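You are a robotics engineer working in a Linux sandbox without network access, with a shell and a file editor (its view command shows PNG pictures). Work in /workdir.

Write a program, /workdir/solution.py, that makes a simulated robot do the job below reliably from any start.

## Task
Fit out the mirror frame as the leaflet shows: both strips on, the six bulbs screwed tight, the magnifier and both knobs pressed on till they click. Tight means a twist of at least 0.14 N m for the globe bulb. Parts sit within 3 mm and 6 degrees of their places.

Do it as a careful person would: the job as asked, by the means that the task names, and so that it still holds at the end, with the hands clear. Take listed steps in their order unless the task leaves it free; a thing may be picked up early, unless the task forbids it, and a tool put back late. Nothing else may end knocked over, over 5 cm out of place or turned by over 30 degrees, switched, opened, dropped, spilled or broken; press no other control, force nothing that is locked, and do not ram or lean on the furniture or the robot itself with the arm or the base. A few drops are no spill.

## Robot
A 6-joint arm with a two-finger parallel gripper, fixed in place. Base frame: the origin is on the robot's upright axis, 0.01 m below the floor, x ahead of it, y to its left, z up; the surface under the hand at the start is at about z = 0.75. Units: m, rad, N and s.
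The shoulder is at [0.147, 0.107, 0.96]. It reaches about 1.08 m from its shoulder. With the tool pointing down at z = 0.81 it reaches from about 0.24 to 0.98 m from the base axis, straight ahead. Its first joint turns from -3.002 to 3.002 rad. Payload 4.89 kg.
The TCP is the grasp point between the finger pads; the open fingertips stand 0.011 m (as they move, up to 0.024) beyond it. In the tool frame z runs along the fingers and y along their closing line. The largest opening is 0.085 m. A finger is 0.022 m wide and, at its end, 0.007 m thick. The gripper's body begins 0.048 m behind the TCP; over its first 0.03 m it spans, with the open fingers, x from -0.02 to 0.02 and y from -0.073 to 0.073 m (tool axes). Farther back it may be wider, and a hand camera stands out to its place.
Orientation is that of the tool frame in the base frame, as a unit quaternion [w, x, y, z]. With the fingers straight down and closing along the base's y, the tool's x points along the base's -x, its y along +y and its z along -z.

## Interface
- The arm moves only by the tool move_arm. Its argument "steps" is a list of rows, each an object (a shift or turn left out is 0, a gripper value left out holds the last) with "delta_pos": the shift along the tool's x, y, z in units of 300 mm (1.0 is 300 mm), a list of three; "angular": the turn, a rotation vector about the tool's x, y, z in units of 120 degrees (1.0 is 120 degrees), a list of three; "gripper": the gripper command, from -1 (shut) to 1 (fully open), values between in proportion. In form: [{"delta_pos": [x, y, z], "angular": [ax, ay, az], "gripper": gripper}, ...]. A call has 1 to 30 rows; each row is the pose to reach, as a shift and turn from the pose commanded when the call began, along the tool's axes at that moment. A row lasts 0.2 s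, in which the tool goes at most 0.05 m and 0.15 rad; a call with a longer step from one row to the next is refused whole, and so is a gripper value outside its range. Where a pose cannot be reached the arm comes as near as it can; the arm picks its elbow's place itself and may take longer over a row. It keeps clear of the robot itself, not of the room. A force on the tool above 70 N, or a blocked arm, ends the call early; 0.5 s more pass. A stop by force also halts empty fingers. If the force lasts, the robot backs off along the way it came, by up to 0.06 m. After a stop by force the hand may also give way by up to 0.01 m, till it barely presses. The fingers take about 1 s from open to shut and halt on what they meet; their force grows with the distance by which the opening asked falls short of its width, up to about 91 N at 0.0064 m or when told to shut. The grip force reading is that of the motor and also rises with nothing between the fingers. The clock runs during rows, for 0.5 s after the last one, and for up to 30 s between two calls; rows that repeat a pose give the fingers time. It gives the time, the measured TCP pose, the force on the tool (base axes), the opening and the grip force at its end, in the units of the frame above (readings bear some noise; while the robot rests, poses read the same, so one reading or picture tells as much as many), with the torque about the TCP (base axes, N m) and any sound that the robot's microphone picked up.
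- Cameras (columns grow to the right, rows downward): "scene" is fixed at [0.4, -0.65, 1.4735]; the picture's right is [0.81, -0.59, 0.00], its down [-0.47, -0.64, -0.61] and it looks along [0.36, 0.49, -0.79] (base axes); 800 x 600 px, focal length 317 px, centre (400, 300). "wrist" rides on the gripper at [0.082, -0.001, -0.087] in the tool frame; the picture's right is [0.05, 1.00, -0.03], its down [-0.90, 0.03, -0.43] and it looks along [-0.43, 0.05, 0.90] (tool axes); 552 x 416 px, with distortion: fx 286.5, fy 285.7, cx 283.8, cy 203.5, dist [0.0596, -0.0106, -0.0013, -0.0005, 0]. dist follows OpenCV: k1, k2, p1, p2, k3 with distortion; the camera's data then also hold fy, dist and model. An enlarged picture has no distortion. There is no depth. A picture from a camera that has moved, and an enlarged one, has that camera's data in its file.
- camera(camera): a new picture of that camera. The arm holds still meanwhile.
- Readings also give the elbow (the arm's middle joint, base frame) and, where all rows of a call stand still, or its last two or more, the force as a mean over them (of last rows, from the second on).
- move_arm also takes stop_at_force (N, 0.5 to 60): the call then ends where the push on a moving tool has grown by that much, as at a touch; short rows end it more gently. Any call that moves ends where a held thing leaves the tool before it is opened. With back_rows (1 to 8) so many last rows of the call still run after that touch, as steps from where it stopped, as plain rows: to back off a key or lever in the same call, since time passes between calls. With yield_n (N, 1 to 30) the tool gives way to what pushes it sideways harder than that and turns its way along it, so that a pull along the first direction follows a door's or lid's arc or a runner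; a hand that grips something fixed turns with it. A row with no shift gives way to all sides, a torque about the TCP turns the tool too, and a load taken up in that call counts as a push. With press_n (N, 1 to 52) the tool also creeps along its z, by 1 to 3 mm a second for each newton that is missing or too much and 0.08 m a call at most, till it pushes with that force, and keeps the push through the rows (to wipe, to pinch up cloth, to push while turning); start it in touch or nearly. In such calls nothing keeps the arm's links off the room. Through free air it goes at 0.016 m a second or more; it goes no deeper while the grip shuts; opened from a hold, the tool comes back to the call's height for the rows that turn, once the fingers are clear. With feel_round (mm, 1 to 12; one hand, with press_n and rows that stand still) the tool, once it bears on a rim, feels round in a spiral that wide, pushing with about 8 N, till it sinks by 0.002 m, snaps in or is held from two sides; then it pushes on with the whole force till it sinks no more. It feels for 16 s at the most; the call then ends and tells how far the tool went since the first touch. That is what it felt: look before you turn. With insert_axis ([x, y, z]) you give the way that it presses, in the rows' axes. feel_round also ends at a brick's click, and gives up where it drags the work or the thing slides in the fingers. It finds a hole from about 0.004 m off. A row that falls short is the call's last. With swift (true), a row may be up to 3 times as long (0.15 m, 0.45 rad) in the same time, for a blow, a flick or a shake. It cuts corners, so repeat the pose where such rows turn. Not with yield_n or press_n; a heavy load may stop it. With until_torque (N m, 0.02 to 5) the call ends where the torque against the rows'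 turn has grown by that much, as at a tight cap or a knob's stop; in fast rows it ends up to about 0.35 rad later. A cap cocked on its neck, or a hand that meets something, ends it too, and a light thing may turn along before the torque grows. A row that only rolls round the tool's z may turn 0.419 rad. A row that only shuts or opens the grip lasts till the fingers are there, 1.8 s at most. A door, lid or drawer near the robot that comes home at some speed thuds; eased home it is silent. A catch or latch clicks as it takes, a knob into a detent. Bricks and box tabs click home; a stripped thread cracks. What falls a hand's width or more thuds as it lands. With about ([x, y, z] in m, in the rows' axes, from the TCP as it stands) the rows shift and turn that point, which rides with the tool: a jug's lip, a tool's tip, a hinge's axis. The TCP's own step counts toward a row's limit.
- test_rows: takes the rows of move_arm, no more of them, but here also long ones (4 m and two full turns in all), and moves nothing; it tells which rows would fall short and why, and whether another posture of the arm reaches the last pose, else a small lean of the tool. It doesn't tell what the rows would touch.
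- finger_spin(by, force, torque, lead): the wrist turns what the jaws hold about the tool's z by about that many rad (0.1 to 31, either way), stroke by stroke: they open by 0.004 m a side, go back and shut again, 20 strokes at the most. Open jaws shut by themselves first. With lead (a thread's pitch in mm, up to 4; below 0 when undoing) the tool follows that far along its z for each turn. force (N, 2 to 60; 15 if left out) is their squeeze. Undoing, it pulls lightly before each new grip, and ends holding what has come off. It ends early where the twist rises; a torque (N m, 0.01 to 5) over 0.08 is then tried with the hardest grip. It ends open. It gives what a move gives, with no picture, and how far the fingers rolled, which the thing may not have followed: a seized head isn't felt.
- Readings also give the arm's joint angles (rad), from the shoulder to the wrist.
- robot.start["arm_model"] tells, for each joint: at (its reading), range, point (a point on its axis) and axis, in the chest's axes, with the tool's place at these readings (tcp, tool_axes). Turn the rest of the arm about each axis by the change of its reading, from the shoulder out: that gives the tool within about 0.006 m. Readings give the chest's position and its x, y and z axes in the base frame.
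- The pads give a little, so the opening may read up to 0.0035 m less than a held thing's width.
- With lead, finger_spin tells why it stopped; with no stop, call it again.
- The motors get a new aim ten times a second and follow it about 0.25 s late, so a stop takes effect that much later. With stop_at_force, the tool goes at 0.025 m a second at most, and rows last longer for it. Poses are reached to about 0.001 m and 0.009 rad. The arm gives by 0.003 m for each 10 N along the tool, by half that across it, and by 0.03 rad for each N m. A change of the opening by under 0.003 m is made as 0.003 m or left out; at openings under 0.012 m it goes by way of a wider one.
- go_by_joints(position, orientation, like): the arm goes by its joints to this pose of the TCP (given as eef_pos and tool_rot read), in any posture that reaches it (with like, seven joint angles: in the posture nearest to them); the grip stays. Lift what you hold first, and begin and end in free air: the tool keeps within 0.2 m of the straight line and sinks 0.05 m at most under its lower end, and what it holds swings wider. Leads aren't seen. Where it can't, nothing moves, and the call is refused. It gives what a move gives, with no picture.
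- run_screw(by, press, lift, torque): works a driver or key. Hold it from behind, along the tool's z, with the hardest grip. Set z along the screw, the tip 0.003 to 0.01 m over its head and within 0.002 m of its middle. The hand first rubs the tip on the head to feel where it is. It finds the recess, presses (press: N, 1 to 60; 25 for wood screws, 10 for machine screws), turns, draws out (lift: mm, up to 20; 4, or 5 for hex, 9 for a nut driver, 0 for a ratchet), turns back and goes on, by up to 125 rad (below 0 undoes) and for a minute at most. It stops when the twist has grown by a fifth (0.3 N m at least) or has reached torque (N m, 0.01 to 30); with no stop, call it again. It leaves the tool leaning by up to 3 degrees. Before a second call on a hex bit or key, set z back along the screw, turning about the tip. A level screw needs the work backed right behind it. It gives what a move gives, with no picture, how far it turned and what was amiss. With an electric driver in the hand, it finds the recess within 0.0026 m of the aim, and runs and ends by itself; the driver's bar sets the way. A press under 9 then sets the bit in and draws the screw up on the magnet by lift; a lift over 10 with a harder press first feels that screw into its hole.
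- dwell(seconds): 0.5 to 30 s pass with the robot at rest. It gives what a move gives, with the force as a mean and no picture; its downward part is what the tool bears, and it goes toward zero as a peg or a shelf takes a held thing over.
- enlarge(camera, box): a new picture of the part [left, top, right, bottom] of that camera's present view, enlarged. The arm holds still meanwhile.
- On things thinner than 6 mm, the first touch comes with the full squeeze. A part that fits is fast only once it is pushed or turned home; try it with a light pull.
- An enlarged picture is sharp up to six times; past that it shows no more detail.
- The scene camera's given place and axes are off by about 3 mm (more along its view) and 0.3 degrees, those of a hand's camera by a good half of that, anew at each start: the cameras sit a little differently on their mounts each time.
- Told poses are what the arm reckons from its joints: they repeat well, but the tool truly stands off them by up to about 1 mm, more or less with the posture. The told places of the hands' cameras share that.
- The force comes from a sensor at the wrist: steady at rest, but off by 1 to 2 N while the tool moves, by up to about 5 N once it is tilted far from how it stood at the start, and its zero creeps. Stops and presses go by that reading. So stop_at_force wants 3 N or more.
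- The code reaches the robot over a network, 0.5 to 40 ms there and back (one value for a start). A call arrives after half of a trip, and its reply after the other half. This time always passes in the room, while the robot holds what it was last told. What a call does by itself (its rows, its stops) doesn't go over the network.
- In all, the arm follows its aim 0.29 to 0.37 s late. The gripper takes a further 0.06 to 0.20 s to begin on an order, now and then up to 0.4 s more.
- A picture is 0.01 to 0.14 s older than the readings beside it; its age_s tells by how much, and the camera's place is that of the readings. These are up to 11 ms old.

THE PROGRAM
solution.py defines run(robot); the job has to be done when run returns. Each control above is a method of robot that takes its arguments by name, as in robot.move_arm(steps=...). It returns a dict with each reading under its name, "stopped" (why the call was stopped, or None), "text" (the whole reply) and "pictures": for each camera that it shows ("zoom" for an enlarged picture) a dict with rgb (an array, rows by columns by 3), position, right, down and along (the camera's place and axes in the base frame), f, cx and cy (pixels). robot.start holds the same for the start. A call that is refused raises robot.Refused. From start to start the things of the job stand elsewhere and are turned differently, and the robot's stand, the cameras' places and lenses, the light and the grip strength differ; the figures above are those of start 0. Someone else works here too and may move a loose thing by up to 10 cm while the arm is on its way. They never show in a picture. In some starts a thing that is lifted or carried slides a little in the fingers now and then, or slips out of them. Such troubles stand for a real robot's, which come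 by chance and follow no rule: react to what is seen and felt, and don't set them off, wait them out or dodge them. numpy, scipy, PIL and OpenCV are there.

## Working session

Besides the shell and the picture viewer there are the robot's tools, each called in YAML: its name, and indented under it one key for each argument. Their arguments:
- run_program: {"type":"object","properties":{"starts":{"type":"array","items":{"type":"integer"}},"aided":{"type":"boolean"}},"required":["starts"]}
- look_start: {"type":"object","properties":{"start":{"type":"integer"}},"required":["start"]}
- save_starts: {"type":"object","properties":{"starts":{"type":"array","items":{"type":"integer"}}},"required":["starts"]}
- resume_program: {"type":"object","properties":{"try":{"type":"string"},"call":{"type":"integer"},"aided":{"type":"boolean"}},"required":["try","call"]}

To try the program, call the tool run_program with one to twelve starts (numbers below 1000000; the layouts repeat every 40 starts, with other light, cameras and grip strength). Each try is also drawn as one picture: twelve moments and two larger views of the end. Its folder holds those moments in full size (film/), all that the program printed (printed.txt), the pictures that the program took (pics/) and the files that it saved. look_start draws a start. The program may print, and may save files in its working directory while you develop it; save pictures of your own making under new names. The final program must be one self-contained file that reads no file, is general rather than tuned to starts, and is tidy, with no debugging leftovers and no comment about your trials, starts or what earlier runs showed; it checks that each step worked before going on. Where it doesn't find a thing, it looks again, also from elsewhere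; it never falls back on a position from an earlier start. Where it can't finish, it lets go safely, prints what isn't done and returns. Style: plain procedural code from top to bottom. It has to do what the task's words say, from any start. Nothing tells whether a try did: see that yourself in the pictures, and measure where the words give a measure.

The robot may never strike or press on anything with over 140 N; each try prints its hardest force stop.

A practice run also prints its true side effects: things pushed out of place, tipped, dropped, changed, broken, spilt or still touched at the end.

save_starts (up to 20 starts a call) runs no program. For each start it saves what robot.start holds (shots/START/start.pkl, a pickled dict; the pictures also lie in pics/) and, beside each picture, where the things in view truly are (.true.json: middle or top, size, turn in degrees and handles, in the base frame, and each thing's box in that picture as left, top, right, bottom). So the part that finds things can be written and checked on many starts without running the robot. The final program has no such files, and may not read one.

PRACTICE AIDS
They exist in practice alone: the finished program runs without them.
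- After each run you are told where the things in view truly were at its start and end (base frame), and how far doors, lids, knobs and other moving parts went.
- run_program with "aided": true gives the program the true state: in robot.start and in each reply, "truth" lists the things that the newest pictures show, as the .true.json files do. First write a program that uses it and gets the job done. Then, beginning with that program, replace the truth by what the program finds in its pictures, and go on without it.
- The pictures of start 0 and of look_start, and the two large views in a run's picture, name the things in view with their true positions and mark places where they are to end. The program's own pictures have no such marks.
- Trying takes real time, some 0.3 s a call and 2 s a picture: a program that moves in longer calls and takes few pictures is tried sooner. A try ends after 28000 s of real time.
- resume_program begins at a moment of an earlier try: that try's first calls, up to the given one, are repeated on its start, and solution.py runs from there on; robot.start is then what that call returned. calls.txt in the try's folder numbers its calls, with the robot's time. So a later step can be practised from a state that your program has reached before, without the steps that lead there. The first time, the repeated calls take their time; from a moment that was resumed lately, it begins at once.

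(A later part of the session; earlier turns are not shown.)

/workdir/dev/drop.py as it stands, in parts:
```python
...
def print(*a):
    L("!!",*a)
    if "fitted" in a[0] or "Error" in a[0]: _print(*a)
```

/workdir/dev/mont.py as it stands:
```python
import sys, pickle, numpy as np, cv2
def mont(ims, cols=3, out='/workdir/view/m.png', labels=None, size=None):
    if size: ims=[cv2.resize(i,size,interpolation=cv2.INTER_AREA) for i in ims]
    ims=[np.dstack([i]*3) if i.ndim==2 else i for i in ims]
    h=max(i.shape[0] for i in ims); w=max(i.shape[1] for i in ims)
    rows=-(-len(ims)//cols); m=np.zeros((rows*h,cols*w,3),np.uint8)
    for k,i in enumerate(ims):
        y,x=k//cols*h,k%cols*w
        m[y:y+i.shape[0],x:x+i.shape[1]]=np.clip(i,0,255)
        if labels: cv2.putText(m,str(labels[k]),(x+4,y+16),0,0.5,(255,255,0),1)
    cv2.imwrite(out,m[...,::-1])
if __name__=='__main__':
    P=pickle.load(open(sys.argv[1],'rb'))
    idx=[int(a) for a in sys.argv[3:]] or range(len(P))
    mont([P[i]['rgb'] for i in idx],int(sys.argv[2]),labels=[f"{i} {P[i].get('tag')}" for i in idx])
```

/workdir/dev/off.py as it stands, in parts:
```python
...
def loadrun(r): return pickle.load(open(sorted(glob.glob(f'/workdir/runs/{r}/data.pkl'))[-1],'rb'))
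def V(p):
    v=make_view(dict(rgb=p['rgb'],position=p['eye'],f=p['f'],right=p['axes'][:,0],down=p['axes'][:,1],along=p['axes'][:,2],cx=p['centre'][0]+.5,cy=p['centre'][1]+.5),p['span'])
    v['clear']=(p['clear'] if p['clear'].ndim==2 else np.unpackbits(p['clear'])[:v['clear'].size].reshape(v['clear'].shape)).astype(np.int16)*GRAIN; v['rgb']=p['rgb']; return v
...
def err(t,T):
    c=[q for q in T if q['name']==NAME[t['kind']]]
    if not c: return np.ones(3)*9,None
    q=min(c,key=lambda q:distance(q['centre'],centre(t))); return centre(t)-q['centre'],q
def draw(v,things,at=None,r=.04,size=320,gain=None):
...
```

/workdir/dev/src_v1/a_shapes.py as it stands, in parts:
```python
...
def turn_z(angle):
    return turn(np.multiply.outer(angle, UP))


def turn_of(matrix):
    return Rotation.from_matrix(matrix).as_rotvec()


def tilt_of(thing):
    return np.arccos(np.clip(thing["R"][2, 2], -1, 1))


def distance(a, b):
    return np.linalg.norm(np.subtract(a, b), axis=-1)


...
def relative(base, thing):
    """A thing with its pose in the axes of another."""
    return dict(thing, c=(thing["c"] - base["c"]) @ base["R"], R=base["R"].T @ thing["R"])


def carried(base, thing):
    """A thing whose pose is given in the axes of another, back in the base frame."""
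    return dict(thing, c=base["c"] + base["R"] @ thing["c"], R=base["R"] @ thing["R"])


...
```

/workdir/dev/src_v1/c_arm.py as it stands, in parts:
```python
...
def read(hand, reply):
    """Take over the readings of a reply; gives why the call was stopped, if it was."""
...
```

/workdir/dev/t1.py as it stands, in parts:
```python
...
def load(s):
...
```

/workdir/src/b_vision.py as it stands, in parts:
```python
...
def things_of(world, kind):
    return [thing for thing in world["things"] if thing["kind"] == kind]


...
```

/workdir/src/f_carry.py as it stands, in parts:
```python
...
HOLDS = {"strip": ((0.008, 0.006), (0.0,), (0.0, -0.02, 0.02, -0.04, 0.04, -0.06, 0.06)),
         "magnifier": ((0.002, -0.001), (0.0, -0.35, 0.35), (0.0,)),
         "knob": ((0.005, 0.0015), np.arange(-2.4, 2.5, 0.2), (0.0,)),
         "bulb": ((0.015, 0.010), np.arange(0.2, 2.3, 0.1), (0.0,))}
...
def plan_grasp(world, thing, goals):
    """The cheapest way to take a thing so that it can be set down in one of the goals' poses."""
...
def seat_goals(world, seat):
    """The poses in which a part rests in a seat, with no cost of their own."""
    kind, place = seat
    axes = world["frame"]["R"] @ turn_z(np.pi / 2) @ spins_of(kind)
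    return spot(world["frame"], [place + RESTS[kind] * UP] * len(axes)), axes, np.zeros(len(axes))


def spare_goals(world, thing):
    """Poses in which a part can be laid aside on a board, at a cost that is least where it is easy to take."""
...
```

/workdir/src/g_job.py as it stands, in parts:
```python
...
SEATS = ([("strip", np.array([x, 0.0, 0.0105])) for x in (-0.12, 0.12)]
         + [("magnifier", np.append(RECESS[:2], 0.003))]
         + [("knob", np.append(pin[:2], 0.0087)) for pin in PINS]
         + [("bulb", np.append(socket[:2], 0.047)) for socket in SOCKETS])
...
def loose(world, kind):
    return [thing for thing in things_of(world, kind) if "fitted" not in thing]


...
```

run_program:
  starts: [1,2,8,11,12,14]
  aided: true

```text
start 1: the program ran to its end; ended at 1712 s after 1061 calls; force stops 0; side effects: none; picture: runs/019_start1/film.png
truly, at the start (base frame, m): mirror frame middle [0.636, 0.102, 0.757], turned -171.0 degrees; socket strip middle [0.571, 0.357, 0.75], turned 65.0 degrees; socket strip middle [0.508, -0.113, 0.75], turned 86.0 degrees; globe bulb middle [0.569, 0.51, 0.783], turned 128.0 degrees; globe bulb middle [0.681, 0.531, 0.755], turned 123.0 degrees; globe bulb middle [0.692, 0.399, 0.762], turned 107.0 degrees; dimmer knob middle [0.798, 0.402, 0.747], turned -31.0 degrees; globe bulb middle [0.641, -0.322, 0.756], turned 5.0 degrees; globe bulb middle [0.514, -0.294, 0.755], turned -44.0 degrees; globe bulb middle [0.77, -0.138, 0.756], turned -88.0 degrees; dimmer knob middle [0.489, -0.164, 0.753], turned -150.0 degrees; magnifier middle [0.451, -0.199, 0.751], turned -5.0 degrees; bulb board middle [0.61, 0.414, 0.751], turned -115.0 degrees
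truly, at the end (base frame, m): mirror frame middle [0.641, 0.1, 0.757], turned -172.0 degrees; socket strip middle [0.757, 0.116, 0.769], turned 8.0 degrees; socket strip middle [0.526, 0.084, 0.769], turned 8.0 degrees; globe bulb middle [0.747, 0.191, 0.804], turned 75.0 degrees; globe bulb middle [0.757, 0.116, 0.804], turned -158.0 degrees; globe bulb middle [0.536, 0.009, 0.804], turned -132.0 degrees; dimmer knob middle [0.572, 0.177, 0.773], turned 139.0 degrees; globe bulb middle [0.515, 0.159, 0.804], turned 100.0 degrees; globe bulb middle [0.767, 0.041, 0.804], turned -97.0 degrees; globe bulb middle [0.526, 0.084, 0.804], turned -7.0 degrees; dimmer knob middle [0.688, 0.193, 0.773], turned -71.0 degrees; magnifier middle [0.63, 0.185, 0.767], turned 152.0 degrees; bulb board middle [0.595, -0.164, 0.751], turned -93.0 degrees; mirror leaflet middle [0.943, 0.034, 0.872], turned -90.0 degrees
The mirror is fitted out.
real 1718s

start 2: the program ran to its end; ended at 1518 s after 929 calls; force stops 0; side effects: none; picture: runs/019_start2/film.png
truly, at the start (base frame, m): mirror frame middle [0.663, 0.171, 0.769], turned -98.0 degrees; socket strip middle [0.613, 0.408, 0.761], turned 85.0 degrees; socket strip middle [0.679, -0.041, 0.761], turned 88.0 degrees; globe bulb middle [0.593, 0.519, 0.773], turned -24.0 degrees; globe bulb middle [0.585, 0.658, 0.768], turned 67.0 degrees; globe bulb middle [0.727, 0.481, 0.774], turned 37.0 degrees; dimmer knob middle [0.5, 0.504, 0.764], turned 69.0 degrees; globe bulb middle [0.568, -0.132, 0.774], turned 12.0 degrees; globe bulb middle [0.605, -0.279, 0.768], turned -145.0 degrees; globe bulb middle [0.81, -0.203, 0.768], turned -98.0 degrees; dimmer knob middle [0.622, -0.151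, 0.764], turned -120.0 degrees; magnifier middle [0.696, -0.117, 0.764], turned -33.0 degrees; bulb board middle [0.619, 0.482, 0.762], turned -95.0 degrees
truly, at the end (base frame, m): mirror frame middle [0.662, 0.173, 0.769], turned -98.0 degrees; socket strip middle [0.645, 0.051, 0.782], turned 81.0 degrees; socket strip middle [0.68, 0.295, 0.782], turned 82.0 degrees; globe bulb middle [0.645, 0.051, 0.818], turned 58.0 degrees; globe bulb middle [0.68, 0.295, 0.818], turned -18.0 degrees; globe bulb middle [0.6, 0.306, 0.818], turned -113.0 degrees; dimmer knob middle [0.564, 0.125, 0.785], turned -167.0 degrees; globe bulb middle [0.759, 0.284, 0.818], turned 27.0 degrees; globe bulb middle [0.566, 0.062, 0.818], turned -38.0 degrees; globe bulb middle [0.724, 0.04, 0.818], turned 73.0 degrees; dimmer knob middle [0.582, 0.247, 0.785], turned 119.0 degrees; magnifier middle [0.573, 0.186, 0.779], turned 99.0 degrees; mirror leaflet middle [0.971, 0.207, 0.882], turned -99.0 degrees; bulb board middle [0.646, -0.135, 0.762], turned -95.0 degrees; water jug middle [1.038, -0.249, 0.834], turned 180.0 degrees
The mirror is fitted out.
real 1524s

start 8: the program ran to its end; ended at 2160 s after 1484 calls; force stops 1, the hardest at 70 N; side effects: micellar tipped; glam bulb4 on the floor; micellar was pushed out of place; picture: runs/019_start8/film.png
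truly, at the start (base frame, m): mirror frame middle [0.664, 0.239, 0.76], turned 3.0 degrees; socket strip middle [0.657, 0.454, 0.752], turned 84.0 degrees; socket strip middle [0.665, 0.005, 0.752], turned -86.0 degrees; globe bulb middle [0.618, 0.664, 0.761], turned 16.0 degrees; globe bulb middle [0.619, 0.528, 0.765], turned -155.0 degrees; globe bulb middle [0.748, 0.6, 0.789], turned -10.0 degrees; dimmer knob middle [0.54, 0.528, 0.756], turned 146.0 degrees; globe bulb middle [0.529, -0.107, 0.763], turned -115.0 degrees; globe bulb middle [0.541, -0.245, 0.759], turned -107.0 degrees; globe bulb middle [0.855, -0.166, 0.759], turned 70.0 degrees; dimmer knob middle [0.525, -0.006, 0.756], turned 162.0 degrees; magnifier middle [0.705, -0.065, 0.756], turned 109.0 degrees; bulb board middle [0.655, 0.536, 0.754], turned -97.0 degrees
truly, at the end (base frame, m): mirror frame middle [0.663, 0.239, 0.76], turned 3.0 degrees; socket strip middle [0.789, 0.246, 0.774], turned 3.0 degrees; socket strip middle [0.537, 0.232, 0.774], turned -177.0 degrees; globe bulb middle [0.618, 0.664, 0.761], turned 16.0 degrees; globe bulb middle [0.537, 0.232, 0.81], turned 17.0 degrees; globe bulb middle [0.533, 0.314, 0.81], turned -126.0 degrees; bulb board middle [0.655, 0.536, 0.754], turned -97.0 degrees
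Not fitted: bulb, bulb.
real 1986s

start 11: the program ran to its end; ended at 1744 s after 1038 calls; force stops 0; side effects: none; picture: runs/019_start11/film.png
truly, at the start (base frame, m): mirror frame middle [0.587, 0.027, 0.756], turned -107.0 degrees; socket strip middle [0.593, 0.252, 0.749], turned 78.0 degrees; socket strip middle [0.525, -0.186, 0.749], turned 63.0 degrees; globe bulb middle [0.554, 0.479, 0.755], turned 96.0 degrees; globe bulb middle [0.565, 0.337, 0.761], turned 146.0 degrees; globe bulb middle [0.668, 0.321, 0.765], turned -159.0 degrees; dimmer knob middle [0.437, 0.256, 0.747], turned 110.0 degrees; globe bulb middle [0.382, -0.329, 0.757], turned 1.0 degrees; globe bulb middle [0.457, -0.387, 0.755], turned -104.0 degrees; globe bulb middle [0.532, -0.343, 0.782], turned -53.0 degrees; dimmer knob middle [0.425, -0.241, 0.752], turned 40.0 degrees; magnifier middle [0.535, -0.264, 0.752], turned -81.0 degrees; bulb board middle [0.494, -0.248, 0.751], turned -117.0 degrees; ribbed beaker middle [0.708, -0.33, 0.814], turned -125.0 degrees; mirror leaflet middle [0.892, -0.061, 0.871], turned -102.0 degrees
truly, at the end (base frame, m): mirror frame middle [0.587, 0.026, 0.756], turned -106.0 degrees; socket strip middle [0.554, -0.084, 0.768], turned -106.0 degrees; socket strip middle [0.619, 0.136, 0.768], turned 74.0 degrees; globe bulb middle [0.483, -0.063, 0.801], turned 43.0 degrees; globe bulb middle [0.554, -0.084, 0.801], turned -2.0 degrees; globe bulb middle [0.69, 0.114, 0.801], turned -91.0 degrees; dimmer knob middle [0.522, 0.104, 0.772], turned -174.0 degrees; globe bulb middle [0.619, 0.135, 0.801], turned -121.0 degrees; globe bulb middle [0.548, 0.156, 0.801], turned 14.0 degrees; globe bulb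 middle [0.546, -0.14, 0.755], turned -82.0 degrees; dimmer knob middle [0.49, -0.005, 0.772], turned -99.0 degrees; magnifier middle [0.506, 0.049, 0.766], turned 115.0 degrees; ribbed beaker middle [0.708, -0.329, 0.814], turned -126.0 degrees; bulb board middle [0.494, -0.247, 0.751], turned -117.0 degrees; mirror leaflet middle [0.892, -0.061, 0.871], turned -102.0 degrees
Not fitted: bulb.
real 1678s

start 12: the program ran to its end; ended at 1528 s after 942 calls; force stops 0; side effects: none; picture: runs/019_start12/film.png
truly, at the start (base frame, m): mirror frame middle [0.754, 0.055, 0.748], turned -91.0 degrees; socket strip middle [0.726, 0.309, 0.741], turned 78.0 degrees; socket strip middle [0.682, -0.16, 0.741], turned 73.0 degrees; globe bulb middle [0.74, 0.396, 0.752], turned 33.0 degrees; globe bulb middle [0.605, 0.457, 0.751], turned 39.0 degrees; globe bulb middle [0.812, 0.436, 0.774], turned -44.0 degrees; dimmer knob middle [0.681, 0.245, 0.739], turned 171.0 degrees; globe bulb middle [0.512, -0.237, 0.747], turned -150.0 degrees; globe bulb middle [0.609, -0.34, 0.755], turned -125.0 degrees; globe bulb middle [0.856, -0.302, 0.747], turned -6.0 degrees; dimmer knob middle [0.521, -0.288, 0.739], turned 6.0 degrees; magnifier middle [0.635, -0.206, 0.744], turned -2.0 degrees; bulb board middle [0.723, 0.386, 0.742], turned -102.0 degrees
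truly, at the end (base frame, m): mirror frame middle [0.753, 0.052, 0.748], turned -91.0 degrees; socket strip middle [0.755, 0.167, 0.76], turned 89.0 degrees; socket strip middle [0.752, -0.062, 0.76], turned 89.0 degrees; globe bulb middle [0.68, 0.168, 0.792], turned 75.0 degrees; globe bulb middle [0.677, -0.061, 0.792], turned 131.0 degrees; globe bulb middle [0.826, -0.063, 0.792], turned 105.0 degrees; dimmer knob middle [0.669, -0.004, 0.764], turned -49.0 degrees; globe bulb middle [0.829, 0.166, 0.792], turned -36.0 degrees; globe bulb middle [0.752, -0.062, 0.792], turned -61.0 degrees; globe bulb middle [0.755, 0.167, 0.792], turned -175.0 degrees; dimmer knob middle [0.67, 0.111, 0.764], turned -86.0 degrees; magnifier middle [0.669, 0.054, 0.758], turned 111.0 degrees; mirror leaflet middle [1.028, 0.037, 0.863], turned -107.0 degrees; bulb board middle [0.666, -0.229, 0.742], turned -93.0 degrees
The mirror is fitted out.
real 1496s

start 14: the program ran to its end; ended at 2139 s after 1503 calls; force stops 0; side effects: glam bulb1 on the floor; picture: runs/019_start14/film.png
truly, at the start (base frame, m): mirror frame middle [0.63, 0.288, 0.755], turned 176.0 degrees; socket strip middle [0.608, 0.488, 0.748], turned 87.0 degrees; socket strip middle [0.621, 0.046, 0.748], turned 98.0 degrees; globe bulb middle [0.433, 0.687, 0.754], turned -1.0 degrees; globe bulb middle [0.6, 0.581, 0.76], turned -12.0 degrees; globe bulb middle [0.676, 0.649, 0.784], turned 108.0 degrees; dimmer knob middle [0.504, 0.699, 0.748], turned 65.0 degrees; globe bulb middle [0.489, -0.056, 0.758], turned -71.0 degrees; globe bulb middle [0.683, -0.135, 0.782], turned 50.0 degrees; globe bulb middle [0.81, -0.05, 0.754], turned -12.0 degrees; dimmer knob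 middle [0.601, -0.008, 0.751], turned 63.0 degrees; magnifier middle [0.668, -0.046, 0.751], turned 121.0 degrees; bulb board middle [0.632, -0.031, 0.749], turned -82.0 degrees
truly, at the end (base frame, m): mirror frame middle [0.632, 0.289, 0.755], turned 176.0 degrees; socket strip middle [0.504, 0.297, 0.769], turned -4.0 degrees; socket strip middle [0.761, 0.281, 0.769], turned -4.0 degrees; globe bulb middle [0.761, 0.281, 0.805], turned 146.0 degrees; globe bulb middle [0.509, 0.382, 0.805], turned 86.0 degrees; dimmer knob middle [0.574, 0.388, 0.773], turned -75.0 degrees; globe bulb middle [0.755, 0.197, 0.805], turned 177.0 degrees; globe bulb middle [0.766, 0.364, 0.805], turned -118.0 degrees; globe bulb middle [0.503, 0.298, 0.805], turned -34.0 degrees; dimmer knob middle [0.703, 0.379, 0.773], turned -137.0 degrees; magnifier middle [0.638, 0.384, 0.766], turned -96.0 degrees; bulb board middle [0.631, -0.031, 0.749], turned -82.0 degrees; mirror leaflet middle [0.934, 0.293, 0.868], turned -83.0 degrees
Not fitted: bulb.
real 2013s
```

```bash
cd /workdir && cat > dev/ev.sh <<'E'
# compact event list of a run folder
grep -E "!!|DROP|== fitted|stock" /workdir/runs/$1/log.txt | grep -v "Setback: x" | sed -E 's/^\[([0-9]+) [^]]*\] +/\1:/; s/stock missing ([0-9]+).*/STOCK\1/; s/DROP (..).*/DROP-\1/; s/!! Setback: //; s/== fitted (..).* (.).*/=\1\2/; s/!! laid aside (..).*/aside-\1/; s/the //g' | cut -c1-60 | tr '\n' ' '; echo
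E
for s in 1 2 8 11 12 14; do echo "## $s"; sh dev/ev.sh 019_start$s; done
```

```text
## 1
96:STOCK0 114:DROP-st 149:DROP-st 197:=stT 213:DROP-st 260:=stT 276:DROP-ma 309:DROP-ma 365:=maT 381:DROP-kn 416:DROP-kn 474:=knT 490:DROP-kn 549:=knT 565:DROP-bu 612:=buT 629:DROP-bu 678:=buT 696:DROP-bu 747:=buT 779:=buT 799:frame is not where it was. 805:aside-bu 847:frame is not where it was. 853:aside-bu 881:frame is not where it was. 887:aside-bu 966:bulb did not go into its seat. 973:aside-bu 1027:=buT 1059:=buT 1061:!! The mirror is fitted out. 
## 2
96:STOCK0 112:DROP-st 145:DROP-st 192:=stT 208:DROP-st 255:=stT 272:DROP-ma 306:DROP-ma 362:=maT 378:DROP-kn 412:DROP-kn 470:=knT 488:DROP-kn 525:aside-kn 577:=knT 595:DROP-bu 668:STOCK0 699:=buT 715:DROP-bu 763:=buT 780:DROP-bu 830:=buT 861:=buT 895:=buT 927:=buT 929:!! The mirror is fitted out. 
## 8
96:STOCK0 113:DROP-st 146:DROP-st 193:=stT 211:DROP-st 259:=stT 276:DROP-ma 311:DROP-ma 366:=maT 382:DROP-kn 416:DROP-kn 473:=knT 489:DROP-kn 547:=knT 564:DROP-bu 615:=buT 632:DROP-bu 665:arm was stopped: stopped in row 5: held thing left tool; 712:=buT 731:DROP-bu 804:STOCK0 813:bulb is not where it was. 830:bulb is not where it was. 859:arm was stopped: stopped in row 5: force on tool passed  868:aside-bu 907:=buT 924:bulb is not where it was. 965:bulb is not where it was. 992:bulb is not where it was. 1019:bulb is not where it was. 1099:STOCK0 1116:bulb is not where it was. 1196:STOCK0 1266:STOCK0 1336:STOCK1 1370:=buT 1377:no bulb could be taken. 1392:no bulb could be taken. 1407:no bulb could be taken. 1422:no bulb could be taken. 1437:no bulb could be taken. 1452:no bulb could be taken. 1467:no bulb could be taken. 1482:no bulb could be taken. 1482:=buF 1484:!! Not fitted: bulb, bulb. 
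## 11
96:STOCK0 113:DROP-st 146:DROP-st 193:=stT 212:aside-st 229:DROP-st 276:=stT 293:DROP-ma 329:DROP-ma 355:=maT 373:DROP-kn 407:DROP-kn 445:aside-kn 482:=knT 500:aside-kn 517:DROP-kn 554:aside-kn 594:=knT 611:DROP-bu 663:=buT 680:DROP-bu 731:=buT 748:DROP-bu 799:=buT 832:bulb does not sit in its seat. 872:=buT 891:aside-bu 924:=buT 931:no bulb could be taken. 946:no bulb could be taken. 961:no bulb could be taken. 976:no bulb could be taken. 991:no bulb could be taken. 1006:no bulb could be taken. 1021:no bulb could be taken. 1036:no bulb could be taken. 1036:=buF 1038:!! Not fitted: bulb. 
## 12
96:STOCK0 112:DROP-st 145:DROP-st 192:=stT 208:DROP-st 245:aside-st 274:=stT 290:DROP-ma 324:DROP-ma 382:=maT 398:DROP-kn 432:DROP-kn 489:=knT 506:DROP-kn 562:=knT 579:DROP-bu 627:=buT 646:DROP-bu 720:STOCK0 750:=buT 767:DROP-bu 816:=buT 846:=buT 890:=buT 909:aside-bu 940:=buT 942:!! The mirror is fitted out. 
## 14
96:STOCK0 112:DROP-st 147:DROP-st 197:=stT 213:DROP-st 261:=stT 278:DROP-ma 313:DROP-ma 372:=maT 389:DROP-kn 422:DROP-kn 477:=knT 493:DROP-kn 566:STOCK0 586:aside-kn 628:=knT 645:DROP-bu 696:=buT 713:DROP-bu 764:=buT 779:arm did not reach its pose. 821:=buT 828:no bulb could be taken. 855:aside-bu 888:=buT 905:DROP-bu 979:STOCK1 998:aside-bu 1031:=buT 1087:STOCK1 1087:no bulb was found. 1151:STOCK0 1158:no bulb could be taken. 1236:STOCK1 1236:no bulb was found. 1300:STOCK1 1300:no bulb was found. 1364:STOCK0 1380:bulb is not where it was. 1406:bulb is not where it was. 1423:no bulb could be taken. 1501:STOCK1 1501:no bulb was found. 1501:=buF 1503:!! Not fitted: bulb. 
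```

```bash
cd /workdir && echo A; sed -n '/^\[787/,/^\[1027/p' runs/019_start1/log.txt | grep -v -E "picked|inspect|!!" | cut -c1-130 | sed -E 's/^\[([0-9]+ p[0-9]+) [^]]*\] +/\1 /'; echo C; sed -n '/^\[80[0-9]/,/^\[832/p' runs/019_start11/log.txt | cut -c1-150
```

```text
A
C
[806 p258 1400s] inspect missing 0 frame d [0. 0. 0.] 0.0 0.91 bu(0.731,0.237,0.7599 t30 0.75)[-0.1 -0.2  0.6]
[806 p258 1401s] pick bu(0.731,0.237,0.7599 t30 0.75) cost 1.3 slack 0.02 lean 14 slant 17 [0.  0.  7.9]
[812 p259 1413s]   touch left [-0.4 -0.7 -0.2] F [0.7, -0.7, 0.5] 
[814 p259 1416s]   picked w -0.3 F 26.6
[818 p260 1425s]   held d [0.5 0.1 0.4] [0.5 0.  0. ] 0.47
[819 p261 1425s]   frame d [ 0.1 -0.5 -0.1] 0.0 0.89
[823 p261 1432s]   touch left [ 0.2  0.2 -0. ] F [-0.3, 0.7, 0.4] 
[825 p261 1436s]   inserted lean 17
[832 p264 1442s] inspect missing 0 frame d [-0.3 -0.1 -0. ] 0.8 0.88 bu(0.477,-0.052,0.7942 t68 0.80)[ -6.3   7.6 -12.8]
```

```bash
cd /workdir && cat > dev/lg.sh <<'E'
# log lines of a run between two call numbers
awk -v a=$2 -v b=$3 '{n=substr($1,2)+0; if(n>=a&&n<=b) print}' /workdir/runs/$1/log.txt | sed -E 's/^\[([0-9]+ p[0-9]+) [^]]*\] +/\1 /; s/inspect missing/insp/; s/frame d \[0. 0. 0.\] 0.0 ....//' | cut -c1-${4:-150}
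E
echo A; sh dev/lg.sh 019_start1 780 1027 | grep -v -E "picked|insp|aside"; echo B; sh dev/lg.sh 019_start8 731 870; sh dev/lg.sh 019_start8 1370 1378; echo D; sh dev/lg.sh 019_start14 764 856; sh dev/lg.sh 019_start11 96 96 600
```

```text
A
786 p260 pick bu(0.689,0.115,0.7865 t82 0.81) cost 9.5 slack 0.02 lean 44 slant 40 [ 0.   0.  12.3]
792 p261 touch left [-0.6 -0.6 -0.4] F [0.5, -0.5, 0.2] 
798 p262 held d [-0.1 -0.1  0.4] [-0.6 -0.   0. ] 0.71
799 p263 frame d [ 0.  -0.9 -0.1] -0.3 0.29
799 p263 !! Setback: the frame is not where it was.
803 p263 touch left [0.1 0.3 4.2] F [0.5, -0.4, 1.8] STOP
820 p269 pick bu(0.569,-0.161,0.7664 t71 0.82) cost 2.2 slack 0.02 lean 42 slant 29 [0.  0.  7.4]
827 p270 touch left [-0.1  0.2 -0. ] F [1.2, -0.4, 0.3] 
832 p271 held d [-0.4 -0.3  0. ] [ 0. -0. -0.] 0.64
833 p272 frame d [0.3 0.1 0.1] 0.3 0.34
837 p272 touch left [ 0.3 -0.5 12. ] F [0.3, 0.3, 0.2] STOP
839 p273 held d [-0.1 -0.1  0.1] [ 0.3 -0.  -0. ] 0.68
840 p274 frame d [-0.4  0.  -0.1] 0.1 0.31
844 p274 touch left [ 0.5  0.6 12.3] F [0.3, -0.1, 1.5] STOP
846 p275 held d [-0.4  0.   0.4] [ 0.2 -0.  -0. ] 0.71
847 p276 frame d [-0.4 -0.3 -0. ] 0.3 0.28
847 p276 !! Setback: the frame is not where it was.
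851 p276 touch left [0.3 0.5 7.8] F [1.0, -0.8, 0.7] STOP
868 p282 pick bu(0.565,0.370,0.7671 t70 0.83) cost 2.2 slack 0.02 lean 47 slant 23 [0.  0.  7.4]
875 p283 touch left [0.1 0.5 0.2] F [1.4, -0.9, 0.4] 
880 p284 held d [-0.3 -0.3  0.6] [-0.5 -0.   0. ] 0.68
881 p285 frame d [0.1 0.2 0. ] 0.7 0.28
881 p285 !! Setback: the frame is not where it was.
885 p285 touch left [-0.1 -0.6  4.2] F [1.1, -0.5, 1.3] STOP
902 p291 pick bu(0.560,0.394,0.7661 t70 0.83) cost 2.2 slack 0.02 lean 47 slant 23 [0.  0.  7.4]
908 p292 touch left [ 0.8  0.3 -0.1] F [1.1, -0.8, 0.3] 
913 p293 held d [ 0.1 -0.2  0.6] [-0.1 -0.   0. ] 0.72
914 p294 frame d [ 0.3  0.4 -0.1] -0.7 0.48
916 p294 touch left [ 0.2 -0.2 11.6] F [1.1, -0.5, 1.4] STOP
918 p295 held d [-0.2 -0.1  0.2] [ 0.1 -0.  -0. ] 0.74
919 p296 frame d [ 0.2  0.5 -0. ] -0.3 0.51
923 p296 touch left [-0.4  0.  11.5] F [1.0, -0.2, 0.4] STOP
925 p297 held d [ 0.  -0.3  0.1] [-0.1  0.  -0. ] 0.73
926 p298 frame d [ 0.1  0.2 -0. ] 0.0 0.49
930 p298 touch left [ 0.   0.  11.4] F [1.0, -0.4, 0.2] STOP
932 p299 held d [ 0.1  0.1 -0.1] [0.1 0.  0. ] 0.69
933 p300 frame d [ 0.6  0.1 -0. ] -0.3 0.49
937 p300 touch left [ 0.5  0.  11.4] F [0.9, 0.4, 1.4] STOP
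939 p301 held d [ 0.   0.  -0.1] [0.1 0.  0. ] 0.73
940 p302 frame d [ 0.4  0.1 -0. ] -0.3 0.47
944 p302 touch left [-0.1 -0.1 11.5] F [0.5, 0.1, 0.4] STOP
946 p303 held d [-0.3  0.  -0.2] [-0.1 -0.   0. ] 0.73
947 p304 frame d [0.7 0.3 0. ] -0.1 0.50
951 p304 touch left [ 0.4  0.3 11.8] F [1.0, -0.3, 1.6] STOP
953 p305 held d [ 0.1 -0.   0.1] [-0.  0. -0.] 0.74
954 p306 frame d [0.6 0.5 0. ] -0.2 0.48
958 p306 touch left [-0.2 -0.  11.7] F [0.9, -0.1, 0.6] STOP
960 p307 held d [0.1 0.  0.2] [0.3 0.  0. ] 0.75
961 p308 frame d [ 0.2  0.  -0. ] -0.1 0.48
965 p308 touch left [ 0.1 -0.1 11.6] F [1.0, 0.0, 0.9] STOP
966 p308 !! Setback: the bulb did not go into its seat.
971 p308 touch left [ 0.1 -0.2  3. ] F [0.7, -0.4, 0.6] STOP
988 p314 pick bu(0.651,-0.102,0.7665 t71 0.84) cost 4.7 slack 0.02 lean 48 slant 23 [0.  0.  7.4]
994 p315 touch left [ 0.4 -0.   0.2] F [0.8, -0.9, 0.8] 
999 p316 held d [-0.2 -0.2  0.6] [-0.5 -0.   0. ] 0.71
1000 p317 frame d [ 0.5  0.3 -0.1] -0.2 0.57
1004 p317 touch left [-0.1  0.2 11.7] F [0.9, 0.3, 0.5] STOP
1006 p318 held d [-0.1 -0.1  0.3] [ 0.2 -0.  -0. ] 0.71
1007 p319 frame d [ 0.4  0.2 -0.1] 0.1 0.47
1011 p319 touch left [ 0.6  0.7 10.6] F [0.7, 0.0, 0.0] STOP
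1013 p320 held d [-0.1 -0.   0.1] [ 0. -0. -0.] 0.71
1014 p321 frame d [-0.3 -0.1 -0.1] -0.2 0.57
1018 p321 touch left [0.1 0.3 4.6] F [1.2, -0.2, 0.9] STOP
1020 p321 inserted lean 23
1027 p324 == fitted bulb True
B
731 p243 DROP bulb [531.1 106.3 925. ]
732 p243 heard thud
733 p243 !! Setback: x.
741 p246 insp 1 frame d [-0.3  0.3  0. ] 0.1 0.90
748 p249 insp 1 frame d [ 0.2 -0.1  0.1] -0.2 0.89
804 p291 stock missing 0 le(0.904,0.230,0.7415 t65 0.00) st(0.538,0.233,0.7788 t0 0.82) st(0.790,0.246,0.7788 t2 0.83) ma(0.669,0.147,0.7710 t1 0.75) 
811 p294 insp 0  bu(0.888,0.532,0.8273 t0 0.60)[-0.4  0.1  1.3]
811 p294 pick bu(0.888,0.532,0.8273 t0 0.60) cost 1.1 slack 0.02 lean 29 slant 29 [0.  0.  5.7]
813 p295 !! Setback: the bulb is not where it was.
821 p298 insp 0 frame d [-0.  -0.2 -0.1] 0.1 0.91
828 p301 insp 0  bu(0.889,0.532,0.8267 t0 0.57)[ 0.9  0.5 -0.6]
828 p301 pick bu(0.889,0.532,0.8267 t0 0.57) cost 1.7 slack 0.02 lean 29 slant 29 [0.  0.  5.7]
830 p302 !! Setback: the bulb is not where it was.
838 p305 insp 0 frame d [-0.   0.1  0. ] 0.3 0.92
845 p308 insp 0  bu(0.888,0.532,0.8270 t0 0.57)[-1.  -0.7  0.3]
845 p308 pick bu(0.888,0.532,0.8270 t0 0.57) cost 1.9 slack 0.02 lean 29 slant 29 [0.  0.  5.7]
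850 p309 touch left [0.5 0.1 0.3] F [0.4, 0.9, 1.0] 
852 p309 picked w 0.4 F 26.7
857 p310 held d [-0.2 -0.1 -2.4] [-15.9   0.3  -0.1] 0.51
858 p311 frame d [-0.3 -0.3  0. ] -0.1 0.51
859 p311 !! Setback: the arm was stopped: stopped in row 5: the force on the tool passed its limit at 70 N (the readings are from after the stop); the
866 p311 touch left [-0.1  0.4 34.8] F [1.0, 1.2, 0.2] STOP
868 p311 !! laid aside bu(0.668,-0.035,0.8014 t70 0.51)
1370 p580 insp 1 frame d [-0.3  0.4 -0.3] 2.6 0.88 bu(0.794,0.165,0.8262 t0 0.75)[-0.1  0.5  9.2]
1370 p580 == fitted bulb True
1377 p583 insp 1  bu(0.606,0.675,0.7638 t78 0.82)[-0.2  0.4 -0.4]
1377 p583 !! Setback: no bulb could be taken.
D
764 p275 insp 0 frame d [ 0.8 -0.   0. ] -0.2 0.83 bu(0.761,0.280,0.8233 t0 0.69)[ 0.5 -0.3  9.6]
764 p275 == fitted bulb True
772 p278 insp 0  bu(0.473,-0.060,0.7585 t89 0.78)[-0.3 -0.1  0.3]
772 p278 pick bu(0.473,-0.060,0.7585 t89 0.78) cost 7.7 slack 0.02 lean 32 slant 57 [0.  0.  5.2]
779 p279 !! Setback: the arm did not reach its pose.
789 p282 insp 0 frame d [-0.3 -0.1  0. ] 0.1 0.85
796 p285 insp 0  bu(0.474,-0.060,0.7591 t89 0.78)[ 0.1 -0.1  0.6]
796 p285 pick bu(0.474,-0.060,0.7591 t89 0.78) cost 7.8 slack 0.02 lean 31 slant 57 [0.  0.  5.2]
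802 p286 touch left [ 0.7 -0.1  0.3] F [1.1, -0.1, 0.6] 
804 p286 picked w -2.3 F 18.6
807 p287 held d [-0.2 -0.1  0.6] [0.4 0.  0. ] 0.66
808 p288 frame d [ 0.3 -0.1  0. ] 0.0 0.80
812 p288 touch left [-0.3  0.2  2.9] F [-1.7, 1.8, 4.4] 
814 p288 inserted lean 58
821 p291 insp 0 frame d [ 0.4 -0.   0.1] 1.4 0.84 bu(0.756,0.197,0.8233 t0 0.72)[0.2 0.1 9.6]
821 p291 == fitted bulb True
828 p294 insp 0  bu(0.755,0.123,0.7607 t70 0.84)[ 0.1 -0.  -0.4]
828 p294 !! Setback: no bulb could be taken.
836 p297 insp 0 frame d [-0.1  0.4 -0. ] -0.8 0.88
843 p300 insp 0  bu(0.591,0.593,0.7672 t70 0.78)[-0.5 -0.2  0.4]
843 p300 pick bu(0.644,0.570,0.7681 t69 0.79) cost 19.7 slack 0.008 lean 28 slant 69 [ 0.   0.  10.5]
849 p301 touch left [-0.5 -0.3  0.2] F [1.7, 0.2, 0.0] 
851 p301 picked w -0.7 F 27.3
853 p301 touch left [-0.6 -0.2  6.6] F [0.5, 0.8, 0.3] STOP
855 p301 !! laid aside bu(0.710,0.025,0.7686 t71 0.79)
96 p66 stock missing 0 kn(0.425,-0.241,0.7529 t0 0.78) bu(0.531,-0.342,0.7963 t0 0.88) kn(0.437,0.257,0.7466 t1 0.75) bu(0.444,-0.380,0.7598 t70 0.88) bu(0.568,0.481,0.7603 t70 0.88) bu(0.673,0.308,0.7649 t89 0.85) bu(0.374,-0.341,0.7591 t77 0.85) st(0.525,-0.185,0.7532 t0 0.91) bu(0.580,0.339,0.7652 t70 0.83) st(0.593,0.252,0.7534 t1 0.90) ma(0.535,-0.263,0.7523 t3 0.70) bo(0.593,0.311,0.7436 t0 0.65) bo(0.494,-0.247,0.7434 t0 0.55) le(0.801,-0.041,0.7386 t65 0.00)
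```

```bash
cd /workdir && export OMP_NUM_THREADS=1 OPENBLAS_NUM_THREADS=1; python3 - <<'E'
exec(open('dev/off.py').read())
d=loadrun('019_start1'); ims=[]
for i in (271,273,293,297,301,305,316,320):
    p=d['pics'][i]; h=p['hand']; w=[e for e in d['ev'] if e[0]=='refit_frame' and e[1]==i+1][0][4]
    e=carried(h,h['held']); E,q=err(e,p['truth']); F,qf=err(w['frame'],p['truth'])
    print(i,E*1000,q and q['tilt'],'frame',F*1000,relative(w['frame'],e)['c']/e['s'],h['R'][:,2], qf and qf['yaw'],np.degrees(turn_of(w['frame']['R'])[2]))
    if i in (271,293,316): ims.append(draw(V(p),[e,w['frame']]))
mont(ims,3)
E
sh dev/lg.sh 019_start1 540 1027 | grep "insp.*frame d" | cut -c1-120
```

```text
271 [-0.015  0.16   0.498] 1 frame [-8.897 -1.439  0.202] [0.121 0.    0.09 ] [ 0.298 -0.38  -0.876] -172.0 -172.00983502000634
273 [-0.392  0.031  0.194] 0 frame [-8.897 -1.439  0.202] [ 0.12  -0.001  0.08 ] [ 0.292 -0.375 -0.88 ] -172.0 -172.00983502000634
293 [-0.113 -0.124 -0.242] 1 frame [-8.625 -1.782  0.338] [ 0.12  -0.001  0.089] [ 0.146  0.36  -0.921] -172.0 -172.18913942079402
297 [1.093 0.724 0.455] 1 frame [-8.625 -1.782  0.338] [ 0.119 -0.     0.08 ] [ 0.145  0.361 -0.921] -172.0 -172.18913942079402
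301 [0.154 0.012 0.52 ] 1 frame [-8.625 -1.782  0.338] [0.12  0.001 0.08 ] [ 0.153  0.356 -0.922] -172.0 -172.18913942079402
305 [0.719 0.35  0.282] 1 frame [-8.625 -1.782  0.338] [0.118 0.001 0.08 ] [ 0.152  0.357 -0.922] -172.0 -172.18913942079402
316 [0.444 0.045 0.746] 1 frame [-5.998 -1.372  0.26 ] [ 0.119 -0.     0.089] [ 0.142  0.358 -0.923] -172.0 -172.20664708444158
320 [ 0.154  1.07  -0.403] 1 frame [-2.998 -0.372  0.26 ] [0.12  0.001 0.08 ] [ 0.133  0.362 -0.923] -172.0 -172.20664708444158
575 p198 insp 0 frame d [1.8 0.  0.1] -1.6 0.89
582 p201 insp 0 frame d [0.1 0.  0.1] 0.4 0.91
612 p210 insp 0 frame d [-1.1 -0.3  0.1] -0.7 0.88 bu(0.740,0.194,0.8198 t0 0.72)[-1.3 -0.2 10.3]
640 p217 insp 0 frame d [ 0.1 -0.2 -0.1] 1.2 0.78
647 p220 insp 0 frame d [ 0.   0.2 -0.1] -0.1 0.88
678 p229 insp 0 frame d [-0.7 -0.7 -0.1] -1.4 0.88 bu(0.751,0.119,0.8194 t0 0.80)[-0.4 -0.7 10. ]
713 p239 insp 0 frame d [0.2 0.3 0.1] -3.5 0.85
747 p248 insp 0 frame d [-0.3 -0.6  0. ] -0.3 0.86 bu(0.762,0.043,0.8201 t0 0.72)[-0.4 -0.6 10.7]
779 p257 insp 0 frame d [-0.7 -0.3 -0.1] 2.1 0.89 bu(0.508,0.157,0.8195 t0 0.75)[-0.9 -0.5 10.1]
786 p260 insp 0 frame d [ 0.4  0.2 -0. ] -0.4 0.84 bu(0.689,0.115,0.7865 t82 0.81)[ 0.1  0.3 -0.6]
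813 p266 insp 0 frame d [ 2.5 -1.9 -0.1] -12.4 0.54
861 p279 insp 0 frame d [-1.  -0.  -0.1] -0.1 0.53
895 p288 insp 0 frame d [1.2 0.7 0.2] -3.0 0.56
981 p311 insp 0 frame d [ 2.6  0.4 -0.1] -0.3 0.62
1027 p324 insp 0 frame d [-0.1  0.2  0.1] -3.7 0.88 bu(0.525,0.085,0.8197 t0 0.76)[-0.1  0.8 10.5]
```

View /workdir/view/m.png

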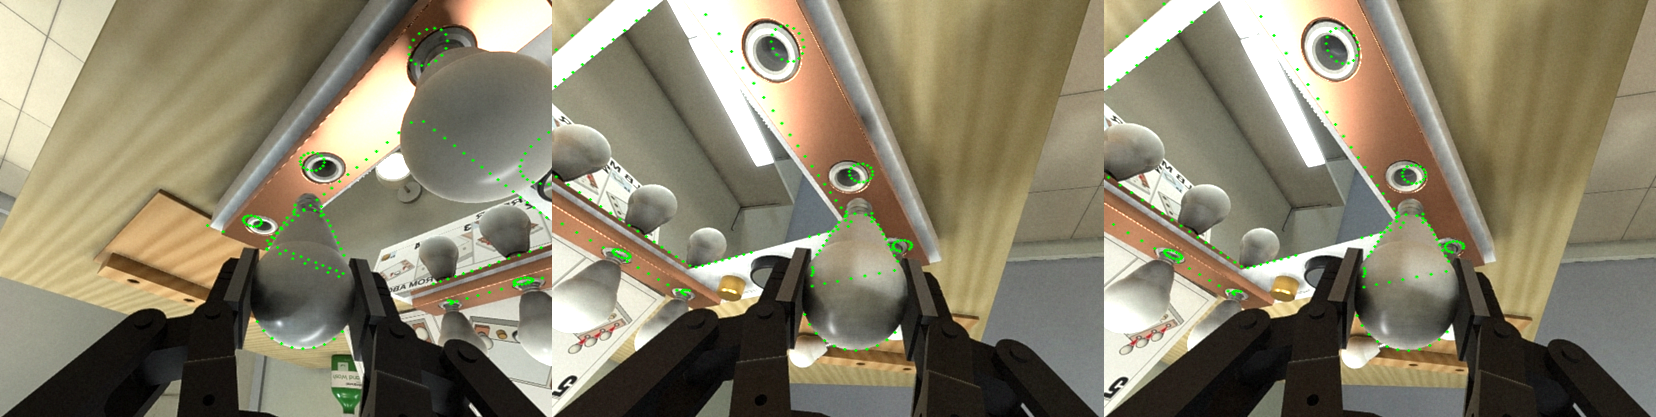

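```bash
cd /workdir && export OMP_NUM_THREADS=1 OPENBLAS_NUM_THREADS=1
python3 - <<'E'
exec(open('dev/off.py').read())
ims=[]
d=loadrun('019_start11'); e=[e for e in d['ev'] if e[0]=='pick' and e[2]==806][0]; t=e[5][0]['thing']; print(err(t,d['pics'][257]['truth']))
ims+=[draw(V(d['pics'][i]),[t],at=t['c'],r=.08,size=300) for i in (255,256,257,258)]
w=d['ev'][-1][4]; t=loose(w,'bulb')[0]; ims+=[draw(V(d['pics'][-1]),[t],at=t['c'],r=.08,size=300)]
d=loadrun('019_start8'); w=d['ev'][-1][4]; t=loose(w,'bulb')[0]; print([(b['c'],np.degrees(turn_of(b['R'])[2])) for b in things_of(w,'board')],t['c'],t['R'][:,2])
ims+=[draw(V(d['pics'][i]),[t]+things_of(w,'board'),at=t['c'],r=.08,size=300) for i in (580,581,582)]
e=[e for e in d['ev'] if e[0]=='pick' and e[2]==845][0]; t=e[5][0]['thing']
ims+=[draw(V(d['pics'][i]),[t],at=t['c'],r=.08,size=300) for i in (306,307)]
mont(ims,5)
E
cat runs/01[469]_start*/log.txt | grep " pick " | sed -E 's/.*pick (..)\([^ ]* t[0-9]+ ([0-9.]+)\).*/\1 \2/' | sort | awk '{if(n[$1]++<8) a[$1]=a[$1]" "$2} END{for(k in a) print k,n[k],a[k]}'; cat runs/01[469]_start*/log.txt | awk '/ pick /{k=substr($5,1,2)} /held d/{print k,$NF}' | sort | awk '{if(n[$1]++<8) a[$1]=a[$1]" "$2} END{for(k in a) print k,n[k],a[k]}'
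```

```text
(array([-0.   , -0.001, -0.025]), {'name': 'globe bulb', 'centre': [0.738, 0.237, 0.773], 'size': [0.042, 0.042, 0.071], 'yaw': 74.0, 'tilt': 151, 'foot_top_z': [0.728, 0.818]})
[(array([ 0.665, -0.057,  0.747]), np.float64(-83.43971614623929)), (array([0.655, 0.536, 0.747]), np.float64(82.56962686971058))] [0.606 0.675 0.764] [-0.777  0.592  0.213]
bu 124  0.46 0.48 0.48 0.48 0.51 0.53 0.55 0.57
kn 52  0.59 0.64 0.66 0.67 0.67 0.67 0.68 0.69
st 51  0.79 0.79 0.80 0.81 0.81 0.82 0.82 0.83
ma 25  0.58 0.61 0.63 0.65 0.65 0.66 0.67 0.71
bu 109  0.47 0.51 0.54 0.55 0.55 0.58 0.58 0.59
kn 30  0.76 0.76 0.77 0.77 0.78 0.78 0.79 0.79
st 30  0.70 0.72 0.73 0.75 0.75 0.75 0.76 0.76
ma 13  0.72 0.73 0.74 0.75 0.76 0.77 0.78 0.79
```

View /workdir/view/m.png

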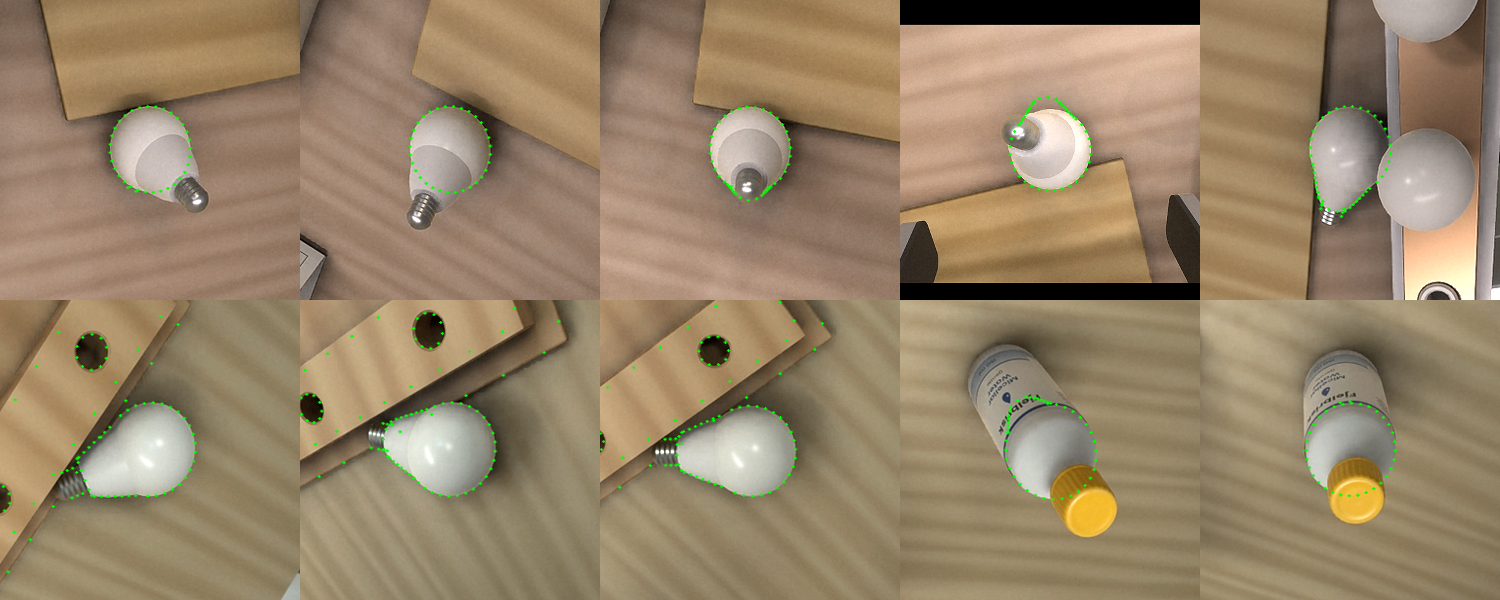

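```bash
cd /workdir && export OMP_NUM_THREADS=1 OPENBLAS_NUM_THREADS=1; python3 - <<'E'
exec(open('dev/off.py').read())
W={}
for r in sorted(glob.glob('runs/01[469]_start*/data.pkl')):
    d=pickle.load(open(r,'rb')); W[r.split('/')[1]]=dict(ev=d['ev'],truth=d['truth'])
pickle.dump(W,open('dev/worlds.pkl','wb'))
E
cat > dev/g3.py <<'E'
exec(open('dev/off.py').read())
W=pickle.load(open('dev/worlds.pkl','rb'))
cases=[]
for r,call,p in (('019_start8',1400,(.606,.675)),('019_start11',960,(.546,-.14)),('019_start14',829,(.755,.123))):
    w=[e for e in W[r]['ev'] if e[2]>=call][0][4]; w['setbacks']=0
    cases.append((r,w,min(loose(w,'bulb'),key=lambda t:distance(t['c'][:2],p))))
for n in (12,24):
  spins_of=lambda kind:turn_z(np.arange(0, 6.2, np.pi if kind == "strip" else np.pi / n))
  for dep in (.006,.004):
    HOLDS['bulb']=((.015,.01,dep),)+HOLDS['bulb'][1:]
    for r,w,t in cases:
        out=[]
        for g in (seat_goals(w,SEATS[-1]),spare_goals(w,t)):
            t0=time.time(); p=plan_grasp(w,t,g); out.append(f"{p['cost']:.1f} {time.time()-t0:.1f}s")
        print(n,dep,r,out)
E
python3 dev/g3.py
```

```text
12 0.006 019_start8 ['21.8 0.3s', '25.8 0.3s']
12 0.006 019_start11 ['1000.0 0.2s', '1000.0 0.2s']
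12 0.006 019_start14 ['8.2 0.3s', '10.5 0.3s']
12 0.004 019_start8 ['10.7 0.4s', '12.2 0.3s']
12 0.004 019_start11 ['1000.0 0.3s', '1000.0 0.3s']
12 0.004 019_start14 ['6.7 0.3s', '10.1 0.4s']
24 0.006 019_start8 ['12.3 0.4s', '12.4 0.4s']
24 0.006 019_start11 ['1000.0 0.3s', '1000.0 0.3s']
24 0.006 019_start14 ['8.2 0.4s', '10.6 0.5s']
24 0.004 019_start8 ['10.6 0.4s', '12.0 0.4s']
24 0.004 019_start11 ['1000.0 0.3s', '1000.0 0.5s']
24 0.004 019_start14 ['6.7 0.6s', '10.1 0.5s']
```

```bash
cd /workdir && export OMP_NUM_THREADS=1 OPENBLAS_NUM_THREADS=1; python3 - <<'E'
exec(open('dev/off.py').read())
ims=[]
for r in sorted(glob.glob('runs/01[469]_start*/data.pkl')):
    d=pickle.load(open(r,'rb')); last=None
    for e in d['ev']:
        if e[0]!='pick': continue
        t=e[5][0]['thing']; T=sum((d['pics'][i]['truth'] for i in range(e[1]-3,min(e[1]+1,len(d['pics'])))),[]); E,q=err(t,T)
        dt=abs(np.degrees(tilt_of(t))-q['tilt']) if q else 99
        if t['share']<{'bulb':.7,'magnifier':.62}.get(t['kind'],.65) or np.linalg.norm(E)>.003 or dt>7:
            if last is not None and distance(last,t['c'])<.02: continue
            last=t['c']
            print(r[5:16],e[2],t['kind'],f"share {t['share']:.2f} tint {t['tint']:.2f} h {(t['c'][2]-e[4]['table'])/t['s']:.3f} err {np.linalg.norm(E)*1000:.0f} tilt {np.degrees(tilt_of(t)):.0f} true",q and q['tilt'])
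            ims.append(draw(V(d['pics'][e[1]-2]),[t],at=t['c'],r=.06 if t['kind']=='bulb' else .04,size=230))
mont(ims,6)
E
```

```text
014_start7/ 178 magnifier share 0.61 tint 0.73 h 0.014 err 1 tilt 2 true 0
019_start1/ 405 knob share 0.59 tint 0.31 h 0.035 err 3 tilt 11 true 0
019_start11 806 bulb share 0.75 tint 0.43 h 0.022 err 25 tilt 30 true 151
019_start12 530 knob share 0.64 tint 0.52 h 0.012 err 1 tilt 91 true 90
019_start14 1378 bulb share 0.48 tint 0.47 h 0.079 err 390 tilt 0 true 0
019_start14 1403 bulb share 0.53 tint 0.20 h 0.037 err 394 tilt 74 true 0
019_start2/ 262 magnifier share 0.58 tint 0.92 h 0.014 err 1 tilt 2 true 0
019_start8/ 811 bulb share 0.60 tint 0.53 h 0.082 err 305 tilt 0 true 79
019_start8/ 921 bulb share 0.48 tint 0.58 h 0.041 err 189 tilt 48 true 71
019_start8/ 962 bulb share 0.55 tint 0.54 h 0.029 err 228 tilt 58 true 71
019_start8/ 1016 bulb share 0.46 tint 0.62 h 0.039 err 187 tilt 50 true 71
019_start8/ 1113 bulb share 0.51 tint 0.62 h 0.028 err 223 tilt 84 true 71
```

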